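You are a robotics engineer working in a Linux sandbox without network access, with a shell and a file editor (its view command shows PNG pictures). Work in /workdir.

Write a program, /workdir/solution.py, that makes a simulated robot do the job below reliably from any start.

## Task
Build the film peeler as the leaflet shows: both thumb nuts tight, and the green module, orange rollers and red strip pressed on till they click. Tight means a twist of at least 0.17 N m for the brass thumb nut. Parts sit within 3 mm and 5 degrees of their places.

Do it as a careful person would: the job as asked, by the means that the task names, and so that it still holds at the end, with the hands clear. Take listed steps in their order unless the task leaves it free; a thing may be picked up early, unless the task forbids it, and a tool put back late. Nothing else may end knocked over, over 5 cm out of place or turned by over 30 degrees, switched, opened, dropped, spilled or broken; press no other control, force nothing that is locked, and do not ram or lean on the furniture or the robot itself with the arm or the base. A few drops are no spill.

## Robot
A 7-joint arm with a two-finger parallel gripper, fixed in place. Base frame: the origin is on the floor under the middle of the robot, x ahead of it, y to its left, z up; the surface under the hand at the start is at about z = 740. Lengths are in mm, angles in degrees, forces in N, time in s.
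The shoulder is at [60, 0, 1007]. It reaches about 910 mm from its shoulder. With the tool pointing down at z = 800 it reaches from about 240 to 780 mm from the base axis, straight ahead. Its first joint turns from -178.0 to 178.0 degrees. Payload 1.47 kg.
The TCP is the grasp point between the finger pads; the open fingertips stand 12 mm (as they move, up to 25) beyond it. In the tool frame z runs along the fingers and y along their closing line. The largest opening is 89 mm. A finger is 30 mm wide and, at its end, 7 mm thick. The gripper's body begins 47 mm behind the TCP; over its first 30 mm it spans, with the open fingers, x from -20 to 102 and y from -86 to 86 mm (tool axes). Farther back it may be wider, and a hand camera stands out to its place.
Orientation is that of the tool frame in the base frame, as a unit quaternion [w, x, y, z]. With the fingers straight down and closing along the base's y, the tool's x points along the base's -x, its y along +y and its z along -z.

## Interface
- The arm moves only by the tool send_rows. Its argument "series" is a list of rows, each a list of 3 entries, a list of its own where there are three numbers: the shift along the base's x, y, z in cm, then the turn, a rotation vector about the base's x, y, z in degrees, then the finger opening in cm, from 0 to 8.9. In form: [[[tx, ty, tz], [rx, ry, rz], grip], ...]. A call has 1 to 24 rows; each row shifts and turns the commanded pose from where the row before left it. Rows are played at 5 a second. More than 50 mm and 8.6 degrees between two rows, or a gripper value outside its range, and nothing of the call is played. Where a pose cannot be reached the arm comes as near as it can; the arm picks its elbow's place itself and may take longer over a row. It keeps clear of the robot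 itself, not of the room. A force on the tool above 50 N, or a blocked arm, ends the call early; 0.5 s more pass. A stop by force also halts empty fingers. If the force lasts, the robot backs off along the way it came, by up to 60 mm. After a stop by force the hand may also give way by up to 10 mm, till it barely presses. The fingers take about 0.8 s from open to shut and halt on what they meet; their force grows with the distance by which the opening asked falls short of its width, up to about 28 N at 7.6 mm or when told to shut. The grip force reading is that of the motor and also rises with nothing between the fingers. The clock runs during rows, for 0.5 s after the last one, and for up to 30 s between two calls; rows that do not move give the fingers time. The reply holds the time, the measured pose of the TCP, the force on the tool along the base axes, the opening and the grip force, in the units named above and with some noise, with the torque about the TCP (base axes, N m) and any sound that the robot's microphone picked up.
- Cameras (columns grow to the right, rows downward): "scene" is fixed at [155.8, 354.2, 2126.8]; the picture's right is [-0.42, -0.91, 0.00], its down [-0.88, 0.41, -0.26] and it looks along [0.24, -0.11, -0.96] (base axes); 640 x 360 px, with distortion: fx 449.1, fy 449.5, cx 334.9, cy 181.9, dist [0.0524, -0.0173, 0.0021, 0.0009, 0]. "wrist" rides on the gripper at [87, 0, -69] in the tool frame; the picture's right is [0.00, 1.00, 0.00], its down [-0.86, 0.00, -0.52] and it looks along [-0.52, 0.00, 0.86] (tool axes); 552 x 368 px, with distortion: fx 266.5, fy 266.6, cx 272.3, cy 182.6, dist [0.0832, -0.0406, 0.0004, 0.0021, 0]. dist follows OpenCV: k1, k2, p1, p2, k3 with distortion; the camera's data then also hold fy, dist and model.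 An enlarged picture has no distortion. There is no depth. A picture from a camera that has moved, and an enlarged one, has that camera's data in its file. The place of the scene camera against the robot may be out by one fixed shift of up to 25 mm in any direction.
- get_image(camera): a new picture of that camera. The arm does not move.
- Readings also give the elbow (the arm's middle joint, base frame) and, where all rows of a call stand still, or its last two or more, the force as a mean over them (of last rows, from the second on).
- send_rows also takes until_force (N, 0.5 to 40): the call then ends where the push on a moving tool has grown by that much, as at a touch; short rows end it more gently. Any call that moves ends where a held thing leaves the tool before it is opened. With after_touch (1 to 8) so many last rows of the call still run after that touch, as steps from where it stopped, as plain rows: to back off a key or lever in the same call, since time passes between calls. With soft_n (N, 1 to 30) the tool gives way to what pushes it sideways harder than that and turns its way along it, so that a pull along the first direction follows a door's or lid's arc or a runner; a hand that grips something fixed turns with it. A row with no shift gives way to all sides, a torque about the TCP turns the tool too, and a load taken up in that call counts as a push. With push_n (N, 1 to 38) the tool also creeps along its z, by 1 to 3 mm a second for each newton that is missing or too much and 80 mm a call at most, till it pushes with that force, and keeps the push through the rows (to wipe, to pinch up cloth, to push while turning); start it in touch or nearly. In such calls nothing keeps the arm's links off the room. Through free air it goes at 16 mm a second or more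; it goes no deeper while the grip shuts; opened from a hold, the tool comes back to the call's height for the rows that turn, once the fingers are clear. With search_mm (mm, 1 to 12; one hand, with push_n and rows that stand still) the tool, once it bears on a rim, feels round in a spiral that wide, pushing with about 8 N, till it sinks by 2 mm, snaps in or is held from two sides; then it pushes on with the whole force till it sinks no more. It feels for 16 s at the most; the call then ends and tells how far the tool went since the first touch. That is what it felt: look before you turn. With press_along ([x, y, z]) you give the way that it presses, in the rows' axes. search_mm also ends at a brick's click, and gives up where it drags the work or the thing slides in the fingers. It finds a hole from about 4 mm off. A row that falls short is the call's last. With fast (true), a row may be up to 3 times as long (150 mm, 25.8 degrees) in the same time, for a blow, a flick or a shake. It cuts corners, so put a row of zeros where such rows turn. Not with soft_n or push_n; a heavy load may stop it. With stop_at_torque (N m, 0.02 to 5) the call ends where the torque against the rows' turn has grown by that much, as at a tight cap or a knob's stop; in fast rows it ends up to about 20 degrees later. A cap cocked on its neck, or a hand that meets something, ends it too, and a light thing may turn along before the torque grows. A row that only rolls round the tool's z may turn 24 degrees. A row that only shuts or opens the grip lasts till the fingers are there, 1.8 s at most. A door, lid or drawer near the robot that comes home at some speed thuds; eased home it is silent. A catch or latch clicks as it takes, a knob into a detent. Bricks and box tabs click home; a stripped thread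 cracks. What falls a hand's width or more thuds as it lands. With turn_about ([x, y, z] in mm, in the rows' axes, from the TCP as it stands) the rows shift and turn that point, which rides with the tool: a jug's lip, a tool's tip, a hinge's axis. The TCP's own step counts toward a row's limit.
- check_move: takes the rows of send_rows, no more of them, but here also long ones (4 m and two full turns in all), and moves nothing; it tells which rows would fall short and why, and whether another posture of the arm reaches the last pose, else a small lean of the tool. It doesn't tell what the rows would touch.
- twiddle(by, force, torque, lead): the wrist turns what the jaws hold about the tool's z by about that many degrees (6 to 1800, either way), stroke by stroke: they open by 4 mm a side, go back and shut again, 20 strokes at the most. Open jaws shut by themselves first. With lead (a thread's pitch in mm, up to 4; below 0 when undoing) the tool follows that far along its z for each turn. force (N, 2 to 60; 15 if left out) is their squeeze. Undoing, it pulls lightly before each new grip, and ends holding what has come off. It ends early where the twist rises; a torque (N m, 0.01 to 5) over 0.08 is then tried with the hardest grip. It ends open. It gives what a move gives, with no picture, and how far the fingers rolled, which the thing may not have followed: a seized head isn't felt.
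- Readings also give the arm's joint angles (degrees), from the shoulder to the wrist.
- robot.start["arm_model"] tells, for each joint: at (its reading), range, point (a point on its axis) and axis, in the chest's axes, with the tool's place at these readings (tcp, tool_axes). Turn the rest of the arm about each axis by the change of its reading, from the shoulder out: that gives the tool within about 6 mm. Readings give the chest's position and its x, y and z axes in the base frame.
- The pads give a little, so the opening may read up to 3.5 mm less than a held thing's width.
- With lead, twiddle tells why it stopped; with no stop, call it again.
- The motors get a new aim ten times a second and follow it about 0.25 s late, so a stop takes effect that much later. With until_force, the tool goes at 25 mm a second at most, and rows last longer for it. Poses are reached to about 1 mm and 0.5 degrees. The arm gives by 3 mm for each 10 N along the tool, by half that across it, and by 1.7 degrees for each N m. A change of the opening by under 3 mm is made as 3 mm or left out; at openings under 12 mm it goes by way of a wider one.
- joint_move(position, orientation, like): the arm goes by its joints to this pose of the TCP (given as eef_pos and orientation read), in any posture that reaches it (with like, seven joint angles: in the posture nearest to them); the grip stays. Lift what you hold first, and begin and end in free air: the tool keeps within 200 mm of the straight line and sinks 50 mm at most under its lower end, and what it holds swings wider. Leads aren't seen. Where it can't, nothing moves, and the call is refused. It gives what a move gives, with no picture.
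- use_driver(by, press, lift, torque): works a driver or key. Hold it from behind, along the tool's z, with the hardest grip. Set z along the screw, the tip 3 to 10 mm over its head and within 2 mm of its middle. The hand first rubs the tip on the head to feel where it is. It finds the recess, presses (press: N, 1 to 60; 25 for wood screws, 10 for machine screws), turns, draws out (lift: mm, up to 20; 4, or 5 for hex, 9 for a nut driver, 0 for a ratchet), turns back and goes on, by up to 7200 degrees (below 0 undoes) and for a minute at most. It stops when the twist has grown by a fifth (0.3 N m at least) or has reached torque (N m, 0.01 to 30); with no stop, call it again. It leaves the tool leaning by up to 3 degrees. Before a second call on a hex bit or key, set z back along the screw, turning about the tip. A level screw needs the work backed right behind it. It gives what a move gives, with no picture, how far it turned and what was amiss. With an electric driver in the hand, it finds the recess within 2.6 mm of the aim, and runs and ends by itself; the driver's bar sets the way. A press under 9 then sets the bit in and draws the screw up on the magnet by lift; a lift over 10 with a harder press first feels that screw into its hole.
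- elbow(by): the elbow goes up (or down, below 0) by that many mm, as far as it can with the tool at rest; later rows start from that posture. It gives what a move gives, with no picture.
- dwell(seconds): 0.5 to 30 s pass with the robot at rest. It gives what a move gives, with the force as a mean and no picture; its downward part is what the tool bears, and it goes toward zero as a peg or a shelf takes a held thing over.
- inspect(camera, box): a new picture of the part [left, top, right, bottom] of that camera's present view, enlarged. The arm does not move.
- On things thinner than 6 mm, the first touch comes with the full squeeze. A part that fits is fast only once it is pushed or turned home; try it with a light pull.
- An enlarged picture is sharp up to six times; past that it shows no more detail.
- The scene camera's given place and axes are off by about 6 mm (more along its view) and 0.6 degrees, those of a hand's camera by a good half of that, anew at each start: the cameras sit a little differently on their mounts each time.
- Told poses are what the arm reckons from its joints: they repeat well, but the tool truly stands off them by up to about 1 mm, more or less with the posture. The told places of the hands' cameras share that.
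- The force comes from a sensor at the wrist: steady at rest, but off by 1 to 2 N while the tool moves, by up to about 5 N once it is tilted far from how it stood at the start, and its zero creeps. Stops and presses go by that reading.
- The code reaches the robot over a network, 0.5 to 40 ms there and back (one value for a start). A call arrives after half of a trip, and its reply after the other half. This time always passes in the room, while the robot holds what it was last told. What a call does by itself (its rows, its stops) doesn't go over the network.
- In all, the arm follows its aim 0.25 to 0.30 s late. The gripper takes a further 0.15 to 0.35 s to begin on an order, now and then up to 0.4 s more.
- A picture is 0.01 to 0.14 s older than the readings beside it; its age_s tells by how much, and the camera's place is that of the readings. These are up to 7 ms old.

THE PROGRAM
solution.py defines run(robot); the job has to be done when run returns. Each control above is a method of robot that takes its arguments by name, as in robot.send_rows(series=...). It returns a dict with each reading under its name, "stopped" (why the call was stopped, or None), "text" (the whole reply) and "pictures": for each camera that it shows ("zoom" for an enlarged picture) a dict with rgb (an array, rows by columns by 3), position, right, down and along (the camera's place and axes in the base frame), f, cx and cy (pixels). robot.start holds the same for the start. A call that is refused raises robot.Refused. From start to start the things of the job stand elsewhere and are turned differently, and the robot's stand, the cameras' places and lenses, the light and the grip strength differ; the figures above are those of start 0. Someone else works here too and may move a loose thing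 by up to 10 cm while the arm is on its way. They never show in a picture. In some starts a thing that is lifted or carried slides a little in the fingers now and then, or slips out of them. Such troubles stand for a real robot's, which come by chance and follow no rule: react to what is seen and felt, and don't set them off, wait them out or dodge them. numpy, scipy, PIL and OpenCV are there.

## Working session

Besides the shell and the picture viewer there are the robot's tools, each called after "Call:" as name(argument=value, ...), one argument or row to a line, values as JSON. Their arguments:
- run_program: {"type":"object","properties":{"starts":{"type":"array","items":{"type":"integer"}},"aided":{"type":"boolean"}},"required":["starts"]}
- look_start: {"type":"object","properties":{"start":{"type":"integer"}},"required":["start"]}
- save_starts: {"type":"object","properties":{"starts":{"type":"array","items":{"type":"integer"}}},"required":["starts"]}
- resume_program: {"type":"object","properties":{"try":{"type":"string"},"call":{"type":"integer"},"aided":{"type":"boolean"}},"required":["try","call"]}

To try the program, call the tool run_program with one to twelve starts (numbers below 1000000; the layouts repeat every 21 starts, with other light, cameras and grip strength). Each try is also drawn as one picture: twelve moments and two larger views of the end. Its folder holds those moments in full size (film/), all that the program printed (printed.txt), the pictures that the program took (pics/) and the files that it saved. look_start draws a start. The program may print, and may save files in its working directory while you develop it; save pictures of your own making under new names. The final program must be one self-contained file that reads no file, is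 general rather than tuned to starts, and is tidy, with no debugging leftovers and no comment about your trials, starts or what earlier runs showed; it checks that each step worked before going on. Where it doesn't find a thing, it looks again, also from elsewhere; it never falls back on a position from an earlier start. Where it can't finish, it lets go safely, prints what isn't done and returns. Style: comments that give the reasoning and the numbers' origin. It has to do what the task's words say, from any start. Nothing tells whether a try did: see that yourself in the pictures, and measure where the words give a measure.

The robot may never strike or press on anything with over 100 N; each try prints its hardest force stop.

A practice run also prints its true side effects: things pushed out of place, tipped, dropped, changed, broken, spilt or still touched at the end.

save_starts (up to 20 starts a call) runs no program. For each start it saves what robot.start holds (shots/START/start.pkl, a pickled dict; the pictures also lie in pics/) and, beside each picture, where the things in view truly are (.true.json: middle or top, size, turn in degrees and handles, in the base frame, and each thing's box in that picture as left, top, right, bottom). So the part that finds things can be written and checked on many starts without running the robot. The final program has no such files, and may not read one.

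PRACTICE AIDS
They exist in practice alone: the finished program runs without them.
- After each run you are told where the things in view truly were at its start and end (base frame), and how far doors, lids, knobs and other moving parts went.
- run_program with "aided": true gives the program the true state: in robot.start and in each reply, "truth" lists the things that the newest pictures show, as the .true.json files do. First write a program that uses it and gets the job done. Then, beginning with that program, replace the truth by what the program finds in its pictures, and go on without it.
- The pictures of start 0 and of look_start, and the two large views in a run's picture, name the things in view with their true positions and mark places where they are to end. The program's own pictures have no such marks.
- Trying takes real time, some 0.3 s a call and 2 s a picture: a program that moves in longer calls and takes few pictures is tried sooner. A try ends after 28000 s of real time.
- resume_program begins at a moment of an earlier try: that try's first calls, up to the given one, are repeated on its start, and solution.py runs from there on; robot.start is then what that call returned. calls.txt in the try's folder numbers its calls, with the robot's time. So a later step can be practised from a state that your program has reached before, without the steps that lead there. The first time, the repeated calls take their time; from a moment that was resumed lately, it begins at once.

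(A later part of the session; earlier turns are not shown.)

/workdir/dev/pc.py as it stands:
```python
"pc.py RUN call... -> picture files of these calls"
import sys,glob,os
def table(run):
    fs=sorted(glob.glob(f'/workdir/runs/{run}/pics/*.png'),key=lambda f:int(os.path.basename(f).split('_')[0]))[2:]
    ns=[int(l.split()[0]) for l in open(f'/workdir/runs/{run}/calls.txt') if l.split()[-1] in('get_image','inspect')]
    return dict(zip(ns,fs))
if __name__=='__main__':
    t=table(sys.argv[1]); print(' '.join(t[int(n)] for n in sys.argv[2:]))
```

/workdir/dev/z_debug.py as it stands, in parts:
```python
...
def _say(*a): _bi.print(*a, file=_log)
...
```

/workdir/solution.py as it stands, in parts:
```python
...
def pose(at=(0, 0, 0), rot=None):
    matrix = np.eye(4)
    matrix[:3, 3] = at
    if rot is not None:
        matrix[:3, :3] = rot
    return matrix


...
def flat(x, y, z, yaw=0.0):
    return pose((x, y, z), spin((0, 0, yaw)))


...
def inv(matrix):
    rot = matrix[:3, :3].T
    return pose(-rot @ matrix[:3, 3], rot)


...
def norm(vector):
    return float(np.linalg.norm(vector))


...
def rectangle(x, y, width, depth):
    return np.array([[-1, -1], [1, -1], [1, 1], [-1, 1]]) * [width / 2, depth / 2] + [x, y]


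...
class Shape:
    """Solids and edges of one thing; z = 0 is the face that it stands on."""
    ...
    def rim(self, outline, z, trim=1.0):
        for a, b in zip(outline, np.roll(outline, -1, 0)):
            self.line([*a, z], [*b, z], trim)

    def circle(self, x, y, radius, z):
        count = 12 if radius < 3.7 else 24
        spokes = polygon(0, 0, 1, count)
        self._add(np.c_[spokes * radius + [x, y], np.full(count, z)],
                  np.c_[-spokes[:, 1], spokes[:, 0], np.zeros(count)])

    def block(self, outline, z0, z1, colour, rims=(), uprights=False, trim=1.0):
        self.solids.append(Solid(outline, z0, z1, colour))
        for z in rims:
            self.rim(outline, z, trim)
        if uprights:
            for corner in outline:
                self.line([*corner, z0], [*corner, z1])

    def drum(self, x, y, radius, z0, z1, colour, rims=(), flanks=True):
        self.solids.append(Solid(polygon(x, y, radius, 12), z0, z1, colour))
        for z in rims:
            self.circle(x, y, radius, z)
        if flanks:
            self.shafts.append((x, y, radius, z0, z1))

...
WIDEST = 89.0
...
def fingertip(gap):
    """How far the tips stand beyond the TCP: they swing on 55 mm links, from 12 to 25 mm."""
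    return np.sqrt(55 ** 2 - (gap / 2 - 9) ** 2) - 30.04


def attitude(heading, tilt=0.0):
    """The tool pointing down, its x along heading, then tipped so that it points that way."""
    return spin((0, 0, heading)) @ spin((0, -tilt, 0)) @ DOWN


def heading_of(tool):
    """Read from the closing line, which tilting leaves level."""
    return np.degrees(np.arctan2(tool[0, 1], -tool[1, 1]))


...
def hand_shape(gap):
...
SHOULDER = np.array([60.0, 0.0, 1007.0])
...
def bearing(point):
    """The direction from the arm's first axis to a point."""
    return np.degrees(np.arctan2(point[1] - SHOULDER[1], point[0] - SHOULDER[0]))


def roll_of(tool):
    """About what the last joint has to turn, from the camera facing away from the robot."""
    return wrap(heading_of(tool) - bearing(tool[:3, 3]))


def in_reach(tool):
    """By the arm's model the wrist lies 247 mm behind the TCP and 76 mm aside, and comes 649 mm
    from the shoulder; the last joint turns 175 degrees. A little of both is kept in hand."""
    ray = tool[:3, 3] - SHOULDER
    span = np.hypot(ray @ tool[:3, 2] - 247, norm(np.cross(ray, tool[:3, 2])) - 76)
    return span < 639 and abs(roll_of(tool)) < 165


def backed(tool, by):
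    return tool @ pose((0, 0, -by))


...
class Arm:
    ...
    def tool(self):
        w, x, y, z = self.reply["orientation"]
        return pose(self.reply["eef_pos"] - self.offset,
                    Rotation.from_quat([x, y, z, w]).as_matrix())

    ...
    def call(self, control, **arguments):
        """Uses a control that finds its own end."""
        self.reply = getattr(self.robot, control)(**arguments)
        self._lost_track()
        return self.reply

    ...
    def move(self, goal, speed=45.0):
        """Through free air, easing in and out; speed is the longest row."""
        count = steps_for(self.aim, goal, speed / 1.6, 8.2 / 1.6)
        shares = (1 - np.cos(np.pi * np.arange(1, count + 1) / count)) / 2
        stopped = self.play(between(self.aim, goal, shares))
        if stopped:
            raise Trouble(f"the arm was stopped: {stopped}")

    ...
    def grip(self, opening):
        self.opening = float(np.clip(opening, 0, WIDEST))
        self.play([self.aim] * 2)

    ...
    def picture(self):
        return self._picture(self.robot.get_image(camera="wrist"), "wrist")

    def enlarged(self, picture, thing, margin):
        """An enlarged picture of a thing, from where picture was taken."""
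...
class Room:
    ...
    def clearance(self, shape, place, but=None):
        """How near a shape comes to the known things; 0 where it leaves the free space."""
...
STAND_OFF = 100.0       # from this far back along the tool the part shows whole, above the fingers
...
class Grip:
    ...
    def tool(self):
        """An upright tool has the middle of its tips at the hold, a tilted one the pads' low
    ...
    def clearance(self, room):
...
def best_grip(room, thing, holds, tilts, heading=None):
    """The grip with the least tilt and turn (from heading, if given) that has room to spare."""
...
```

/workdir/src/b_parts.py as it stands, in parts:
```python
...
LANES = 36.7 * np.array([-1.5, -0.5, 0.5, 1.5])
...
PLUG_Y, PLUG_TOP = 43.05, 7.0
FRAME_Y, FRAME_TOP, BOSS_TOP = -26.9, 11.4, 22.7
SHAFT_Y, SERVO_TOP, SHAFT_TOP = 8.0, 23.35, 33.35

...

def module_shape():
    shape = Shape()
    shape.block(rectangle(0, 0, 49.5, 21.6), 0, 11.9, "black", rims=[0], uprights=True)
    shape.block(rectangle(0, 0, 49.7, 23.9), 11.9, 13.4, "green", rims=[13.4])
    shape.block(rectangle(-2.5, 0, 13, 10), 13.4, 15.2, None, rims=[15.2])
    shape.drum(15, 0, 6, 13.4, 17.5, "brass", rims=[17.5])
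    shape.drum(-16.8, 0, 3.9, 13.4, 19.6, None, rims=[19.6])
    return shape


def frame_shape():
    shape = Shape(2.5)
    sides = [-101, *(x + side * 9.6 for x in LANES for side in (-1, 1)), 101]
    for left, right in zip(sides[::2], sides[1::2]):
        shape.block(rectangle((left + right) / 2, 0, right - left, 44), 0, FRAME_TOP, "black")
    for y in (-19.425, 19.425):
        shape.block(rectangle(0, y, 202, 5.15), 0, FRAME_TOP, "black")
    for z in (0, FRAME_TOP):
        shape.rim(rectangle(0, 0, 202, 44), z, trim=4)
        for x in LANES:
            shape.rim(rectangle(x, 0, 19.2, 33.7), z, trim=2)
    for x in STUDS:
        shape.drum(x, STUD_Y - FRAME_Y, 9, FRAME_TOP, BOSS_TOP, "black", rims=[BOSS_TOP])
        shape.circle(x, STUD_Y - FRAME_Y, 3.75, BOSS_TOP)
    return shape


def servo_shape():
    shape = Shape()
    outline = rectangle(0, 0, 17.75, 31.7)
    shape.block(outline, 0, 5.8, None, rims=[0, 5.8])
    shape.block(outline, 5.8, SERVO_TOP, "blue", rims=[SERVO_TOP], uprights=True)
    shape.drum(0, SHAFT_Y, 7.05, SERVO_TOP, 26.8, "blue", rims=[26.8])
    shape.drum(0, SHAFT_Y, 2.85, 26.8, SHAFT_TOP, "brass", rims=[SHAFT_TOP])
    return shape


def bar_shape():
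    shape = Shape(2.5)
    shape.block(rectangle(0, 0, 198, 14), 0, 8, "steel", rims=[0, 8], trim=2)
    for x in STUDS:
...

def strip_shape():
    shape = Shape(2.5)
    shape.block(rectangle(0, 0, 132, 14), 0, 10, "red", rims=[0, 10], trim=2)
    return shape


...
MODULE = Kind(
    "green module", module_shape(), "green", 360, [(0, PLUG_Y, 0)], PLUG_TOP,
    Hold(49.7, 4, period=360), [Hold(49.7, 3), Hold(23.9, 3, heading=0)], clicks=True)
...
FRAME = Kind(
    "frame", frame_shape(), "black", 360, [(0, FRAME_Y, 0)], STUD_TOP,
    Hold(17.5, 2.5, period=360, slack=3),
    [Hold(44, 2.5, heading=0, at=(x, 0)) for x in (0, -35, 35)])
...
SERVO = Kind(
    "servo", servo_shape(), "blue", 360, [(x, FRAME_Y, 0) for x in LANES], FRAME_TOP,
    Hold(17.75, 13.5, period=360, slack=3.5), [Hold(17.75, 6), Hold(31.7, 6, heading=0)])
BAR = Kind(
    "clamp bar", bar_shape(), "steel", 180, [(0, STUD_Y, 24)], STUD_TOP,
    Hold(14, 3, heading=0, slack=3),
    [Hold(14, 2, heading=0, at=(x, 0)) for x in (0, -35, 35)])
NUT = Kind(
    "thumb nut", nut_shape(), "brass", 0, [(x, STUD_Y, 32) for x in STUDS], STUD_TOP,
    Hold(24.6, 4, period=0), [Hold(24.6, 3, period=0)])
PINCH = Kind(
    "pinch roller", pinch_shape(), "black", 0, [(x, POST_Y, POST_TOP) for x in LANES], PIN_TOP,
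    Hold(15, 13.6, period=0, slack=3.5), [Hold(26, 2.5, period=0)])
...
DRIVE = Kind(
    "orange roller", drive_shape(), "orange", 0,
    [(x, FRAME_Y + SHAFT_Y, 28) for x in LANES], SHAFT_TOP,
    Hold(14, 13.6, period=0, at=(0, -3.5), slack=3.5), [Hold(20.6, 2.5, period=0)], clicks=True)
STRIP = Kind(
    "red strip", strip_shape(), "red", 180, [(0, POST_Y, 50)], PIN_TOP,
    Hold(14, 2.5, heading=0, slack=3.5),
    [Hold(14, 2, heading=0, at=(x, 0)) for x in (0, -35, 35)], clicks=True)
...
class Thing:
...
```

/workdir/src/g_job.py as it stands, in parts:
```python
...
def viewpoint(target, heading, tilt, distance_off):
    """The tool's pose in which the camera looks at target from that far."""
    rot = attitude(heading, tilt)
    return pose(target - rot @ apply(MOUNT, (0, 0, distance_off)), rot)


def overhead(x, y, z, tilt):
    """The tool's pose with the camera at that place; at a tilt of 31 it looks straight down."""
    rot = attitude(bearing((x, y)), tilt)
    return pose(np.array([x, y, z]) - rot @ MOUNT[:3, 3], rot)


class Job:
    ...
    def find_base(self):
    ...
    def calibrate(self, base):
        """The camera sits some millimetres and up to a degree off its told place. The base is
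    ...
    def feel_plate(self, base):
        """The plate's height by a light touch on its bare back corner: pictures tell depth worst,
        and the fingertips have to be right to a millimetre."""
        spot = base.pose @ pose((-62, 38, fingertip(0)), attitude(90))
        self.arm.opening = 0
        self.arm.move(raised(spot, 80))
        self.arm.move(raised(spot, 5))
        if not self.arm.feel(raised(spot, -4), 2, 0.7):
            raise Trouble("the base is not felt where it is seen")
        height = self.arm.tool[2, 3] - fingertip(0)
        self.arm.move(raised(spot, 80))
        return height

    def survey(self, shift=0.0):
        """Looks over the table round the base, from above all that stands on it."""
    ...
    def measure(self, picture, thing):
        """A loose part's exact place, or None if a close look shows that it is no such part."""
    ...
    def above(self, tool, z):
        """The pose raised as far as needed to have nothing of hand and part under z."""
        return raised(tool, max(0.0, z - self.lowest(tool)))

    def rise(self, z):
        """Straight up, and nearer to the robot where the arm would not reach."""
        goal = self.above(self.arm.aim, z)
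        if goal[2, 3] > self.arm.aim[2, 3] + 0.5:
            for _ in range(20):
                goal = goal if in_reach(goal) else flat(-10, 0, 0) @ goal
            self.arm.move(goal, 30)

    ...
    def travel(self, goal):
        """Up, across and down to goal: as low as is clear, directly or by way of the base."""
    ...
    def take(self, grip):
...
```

View /workdir/pics/s.png

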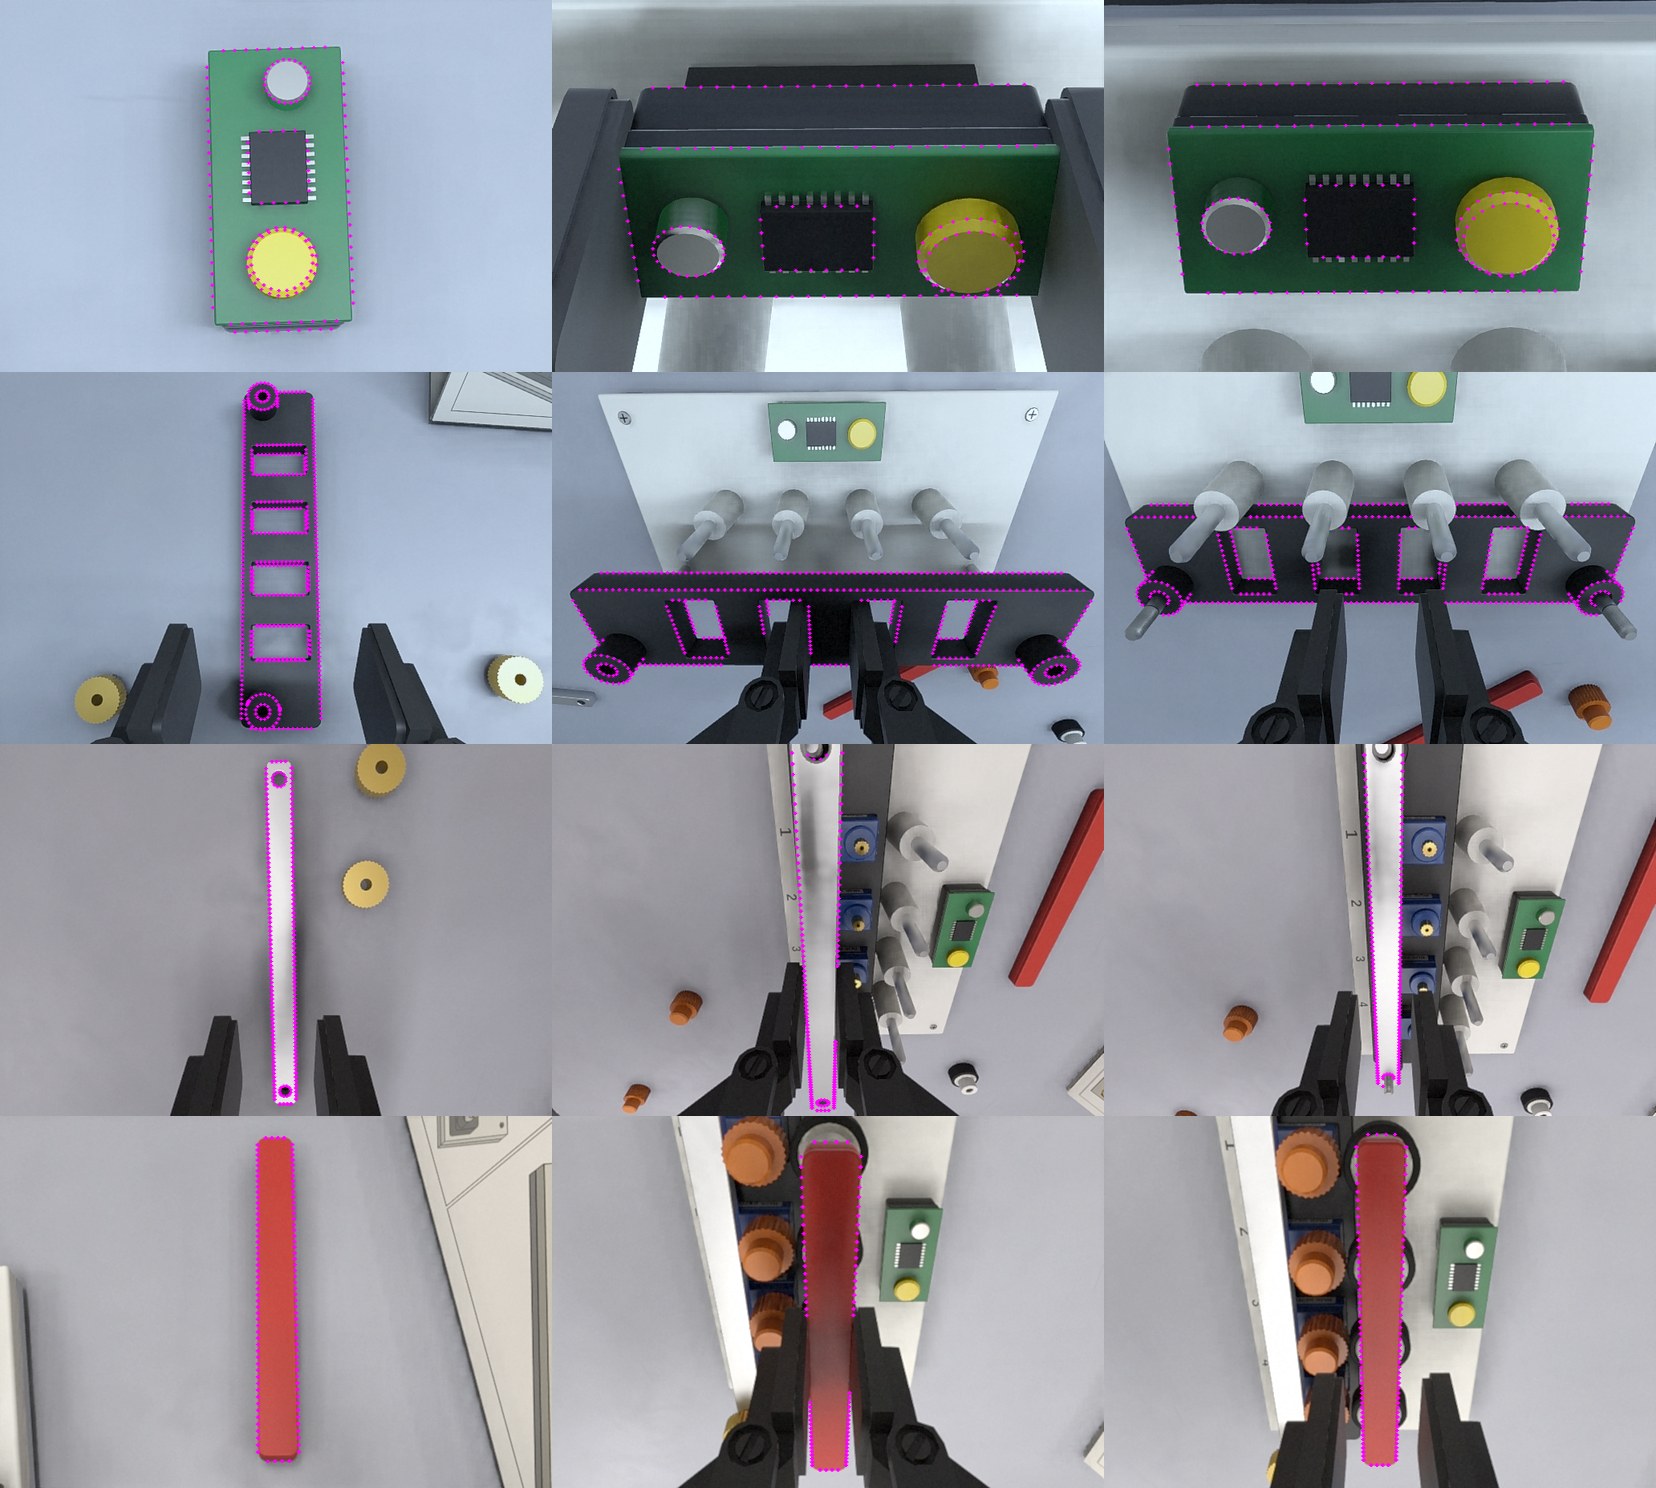

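```bash
cd /workdir; cp -r src dev/src_v1; python3 - <<'E'
s=open('src/b_parts.py').read()
a=s.index('def module_shape'); b=s.index('def strip_shape')
s=s[:a]+'''def module_shape():
    shape = Shape()
    shape.block(rectangle(0, 0, 49.6, 21.65), 0, 12, "black", rims=[1.5])
    shape.block(rectangle(0, 0, 49.5, 24.35), 12, 14, "green", rims=[14], trim=2)
    shape.block(rectangle(-2.5, 0, 12.9, 10.4), 14, 16, "black", rims=[16])
    shape.drum(14.8, 0, 5.95, 14, 18.75, "brass", rims=[18.75], flanks=False)
    shape.drum(14.8, 0, 5.25, 18.75, 20, "brass", rims=[20], flanks=False)
    shape.drum(-16.8, 2, 3.95, 14, 19.6, None, rims=[19.6], flanks=False)
    return shape


def frame_shape():
    shape = Shape(2.5)
    sides = [-100.6, *(x + side * 9.7 for x in LANES for side in (-1, 1)), 100.6]
    for left, right in zip(sides[::2], sides[1::2]):
        shape.block(rectangle((left + right) / 2, 0, right - left, 43.3), 0, FRAME_TOP, "black")
    for y in (-19.15, 19.15):
        shape.block(rectangle(0, y, 201.2, 5), 0, FRAME_TOP, "black")
    for z in (0.5, FRAME_TOP):
        shape.rim(rectangle(0, 0, 201.2, 43.3), z, trim=4)
        for x in LANES:
            shape.rim(rectangle(x, 0, 19.4, 33.3), z, trim=2)
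    for x in (-89.4, 89.4):
        shape.drum(x, -9.5, 8.8, FRAME_TOP, 24, "black", rims=[24])
        shape.circle(x, -9.5, 3.7, 24)
    return shape


def servo_shape():
    shape = Shape()
    outline = rectangle(0, 0, 17.9, 31.1)
    shape.block(outline, 0, 4.5, "black", rims=[0, 4.5])
    shape.block(outline, 4.5, 23.95, "blue", rims=[23.95], uprights=True)
    shape.drum(0, SHAFT_Y, 6.95, 23.95, 27.3, "blue", rims=[27.3])
    shape.drum(0, SHAFT_Y, 2.7, 27.3, SHAFT_TOP, "brass", rims=[SHAFT_TOP])
    return shape


def bar_shape():
    shape = Shape(2.5)
    shape.block(rectangle(0, 0, 197, 13.6), 0, 8, "steel", rims=[0, 8], trim=2)
    for x in (-89.5, 89.5):
        shape.circle(x, 0, 3.7, 8)
    return shape


def nut_shape():
    shape = Shape()
    shape.drum(0, 0, 7.2, 0, 5.1, "brass", rims=[0.3])
    shape.drum(0, 0, 12.2, 5.1, 14, "brass", rims=[5.1, 14])
    shape.circle(0, 0, 3.2, 14)
    shape.circle(0, 0, 3.5, 0)
    return shape


def pinch_shape():
    shape = Shape()
    shape.drum(0, 0, 10, 0, 2, "pale", flanks=False)
    shape.drum(0, 0, 12.9, 2, 11.25, "black", rims=[2, 11.25])
    shape.drum(0, 0, 10, 11.25, 12.1, "pale", rims=[12.1], flanks=False)
    shape.drum(0, 0, 7.5, 12.1, 21, "pale", rims=[21])
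    shape.circle(0, 0, 3.3, 21)
    return shape


def drive_shape():
    shape = Shape()
    shape.drum(0, 0, 10.4, 0, 12.2, "orange", rims=[0.4, 12.2])
    shape.drum(0, 0, 6.95, 12.2, 19.8, "orange", rims=[19.8])
    shape.drum(0, 0, 6.05, 19.8, 21, "orange", rims=[21], flanks=False)
    return shape


'''+s[b:]
s=s.replace('''FRAME_Y, FRAME_TOP, BOSS_TOP = -26.9, 11.4, 22.7
SHAFT_Y, SERVO_TOP, SHAFT_TOP = 8.0, 23.35, 33.35''','''FRAME_Y, FRAME_TOP = -26.6, 12.0
SHAFT_Y, SHAFT_TOP = 8.0, 34.0''').replace("[(0, PLUG_Y, 0)]","[(0, PLUG_Y + 0.8, 0)]").replace("SHAFT_Y, 28) for","SHAFT_Y, 28.8) for").replace("rectangle(0, 0, 132, 14)","rectangle(0, 0, 132.4, 13.9)")
open('src/b_parts.py','w').write(s)
s=open('src/g_job.py').read()
s=s.replace("height = self.arm.tool[2, 3] - fingertip(0)","height = self.arm.tool[2, 3] - 25")
open('src/g_job.py','w').write(s)
E
cat > dev/y_gym1.py <<'E'


# ----- gym: survey, then drop parts and photograph them -----
import json as _json
def _build(self):
    base, tint = self.find_base()
    self.room = room = Room(self.calibrate(base), tint); arm = self.arm
    n0 = _n[0]; self.survey()
    dump = dict(error=arm.camera_error, base=room.base.pose, tint=tint, calls=(n0, _n[0]), drops=[])
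    _pickle.dump(dump, open('room.pkl', 'wb'))
    rng = np.random.default_rng(int(abs(room.base.pose[0, 3]) * 1000))
    kinds = [SERVO, NUT, PINCH, DRIVE, SERVO, PINCH, DRIVE, MODULE, STRIP, BAR]
    NAMES = {FRAME: 'servo frame', BAR: 'clamp bar', SERVO: 'blue servo', PINCH: 'black pinch roller', NUT: 'brass thumb nut', DRIVE: 'orange drive roller', STRIP: 'red keeper strip', MODULE: 'green'}
    done = 0
    for i in rng.permutation(len(kinds)):
        kind = kinds[i]
        grips = [g for g in (best_grip(room, t, [kind.hold], [0]) for t in room.loose if t.kind is kind and t.score > .7) if g and abs(roll_of(g.tool)) < 120]
        if not grips or done >= 6: continue
        try:
            g = grips[0]; arm.opening = g.opening; self.travel(backed(g.tool, STAND_OFF))
            t = self.measure(arm.picture(), g.thing); g = t and best_grip(room, t, [kind.hold], [0], heading_of(g.tool))
            if not g: continue
            self.take(g); done += 1
            onbase = rng.random() < 0.4
            if onbase:
                goal = room.base.pose @ flat(rng.uniform(-70, 70), rng.uniform(-30, 30), 63) @ inv(self.held.pose)
            else:
                spots = [(x, y) for x in range(480, 680, 20) for y in range(-300, 560, 20) if norm(np.array([x, y]) - SHOULDER[:2]) < 650 and abs(y - room.base.pose[1, 3]) < 380]
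                sc = [min(min(norm(t.pose[:2, 3] - s) for t in room.loose), norm(room.base.pose[:2, 3] - s) - 110) + rng.uniform(0, 30) for s in spots]
                s = spots[int(np.argmax(sc))]
                goal = self.above(pose((*s, 0), attitude(bearing(s) + rng.uniform(-40, 40), rng.uniform(45, 62))), room.level + rng.uniform(15, 60))
            self.travel(goal); where = (arm.tool @ self.held.pose)[:3, 3]
            self.held = None; arm.grip(WIDEST); self.rise(room.level + 150)
            arm.move(overhead(*where[:2], room.level + 330, 25))
            r = arm.robot.get_image(camera='wrist'); first = _n[0]
            c = [t for t in r.get('truth', []) if t['name'].startswith(NAMES[kind]) and all(norm(o.pose[:2, 3] - t['centre'][:2]) > 12 for o in room.loose if o.kind is kind) and all(norm(np.array(d['truth']['centre']) - t['centre']) > 4 for d in dump['drops'] if d['truth'])]
            tr = min(c, key=lambda t: norm(where - t['centre']), default=None)
            at = np.array(tr['centre'] if tr else [*where[:2], room.level + 20]) + rng.normal(0, 3, 3)
            _say('DROP', kind.name, 'base' if onbase else 'table', where, tr and {k: tr[k] for k in ('centre', 'tilt', 'yaw')})
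            calls = []
            for roll, tilt in ((-75, 0), (0, 45), (75, 0), (-35, 35), (35, 35), (0, 20)):
                v = viewpoint(at, bearing(at) + roll, tilt, 210)
                if len(calls) < 3 and in_reach(v) and room.clearance(hand_shape(89), v) > 10:
                    self.travel(v); p = arm.picture(); calls.append(_n[0])
                    arm.enlarged(p, Thing(kind, pose(at - [0, 0, 10])), 20)
            dump['drops'].append(dict(kind=kind.name, first=first, calls=calls, at=at, truth=tr, onbase=onbase, loose=[(o.kind.name, o.pose) for o in room.loose]))
            _pickle.dump(dump, open('room.pkl', 'wb'))
        except Trouble as e:
            _say('P', e); self.held = None; arm.grip(40); self.rise(room.level + 150)
    r = arm.call('elbow', by=150)
Job.build = _build
E
cat > dev/mk.sh <<'E'
cd /workdir; cat src/*.py > solution.py; [ "$1" = dev ] && cat dev/z_debug.py $2 $3 >> solution.py; python3 -m py_compile solution.py && echo built
E
sh dev/mk.sh dev dev/y_gym1.py; python3 dev/t_detect.py "[0,3]" | cut -c1-900
```

```text
built
0 t 11.9 servo 0.93/0 | clamp 0.93/0 | blue 0.80/2 0.85/0 | pinch 0.91/0 0.92/0 | blue 0.90/0 0.82/0 | blue 0.76/1 0.84/0 | pinch 0.84/0 0.92/0 0.93/0 0.94/0 | blue 0.89/0 0.78/0 0.60/178 | pinch 0.92/0 0.96/0 | thumb 1.00/0 0.99/0 | thumb 0.99/0 1.00/0 | drive 0.90/0 0.94/0 0.94/0 0.53/0 | drive 0.88/0 0.94/0 0.96/0 0.89/0 | drive 0.91/0 0.92/0 0.92/0 0.95/0 | drive 0.94/0 0.96/0 | keepe 0.99/0 0.97/0 0.74/0 0.98/0 | pinch 0.91/0 0.93/0 0.93/0 0.94/0
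   extra [(0, 'base', [547.0, -575.0], 0.56), (0, 'thumb nut', [475.0, -625.0], 0.54), (0, 'orange roller', [734.0, -490.0], 0.68), (0, 'orange roller', [731.0, -548.0], 0.56), (1, 'orange roller', [733.0, -483.0], 0.7), (1, 'orange roller', [732.0, -541.0], 0.71), (1, 'red strip', [642.0, 188.0], 0.52), (2, 'base', [549.0, 225.0], 0.78), (2, 'clamp bar', [649.0, 441.0], 0.61), (3, 'green module', [416.0, 311.0], 0.98), (3, 'pinch roller', [697.0, 77.0], 0.6), (3, 'pinch roller', [694.0, 124.0], 0.63), (4, 'green module', [415.0, 310.0], 0.95), (5, 'base', [550.0, 221.0], 0.92), (5, 'green module', [422.0, 306.0], 0.96)]
3 t 14.7 servo 0.63/0 0.94/0 | clamp 0.58/0 0.93/0 | blue 0.83/1 0.78/0 0.62/178 0.81/0 | pinch 0.65/0 0.95/0 0.71/0 | blue 0.57/-8 0.82/0 0.43/175 0.74/3 | pinch 0.91/0 0.90/0 | blue 0.50/-1 0.87/0 0.80/-1 0.82/0 0.83/1 | pinch 0.92/0 0.95/0 0.90/0 0.91/0 | blue 0.79/0 0.80/0 | pinch 0.90/0 0.47/0 0.91/0 0.90/0 | thumb 0.55/0 0.98/0 | thumb 0.97/0 0.99/0 | drive 0.92/0 0.93/0 0.92/0 | drive 0.64/0 0.91/0 0.93/0 0.94/0 0.96/0 | drive 0.93/0 | drive 0.92/0 0.85/0 0.92/0 0.89/0 0.91/0 | keepe 1.00/0 0.99/0
   extra [(0, 'clamp bar', [244.0, -610.0], 0.31), (2, 'base', [597.0, 172.0], 0.93), (2, 'green module', [480.0, 225.0], 0.9), (3, 'base', [597.0, 170.0], 0.58), (3, 'green module', [480.0, 225.0], 0.97), (4, 'base', [597.0, 171.0], 0.96), (4, 'green module', [479.0, 226.0], 0.98), (4, 'frame', [491.0, 355.0], 0.54), (5, 'base', [598.0, 173.0], 0.89), (5, 'green module', [481.0, 227.0], 0.94), (5, 'frame', [493.0, 310.0], 0.44), (6, 'green module', [483.0, 224.0], 0.89), (6, 'frame', [496.0, 317.0], 0.41)]
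```

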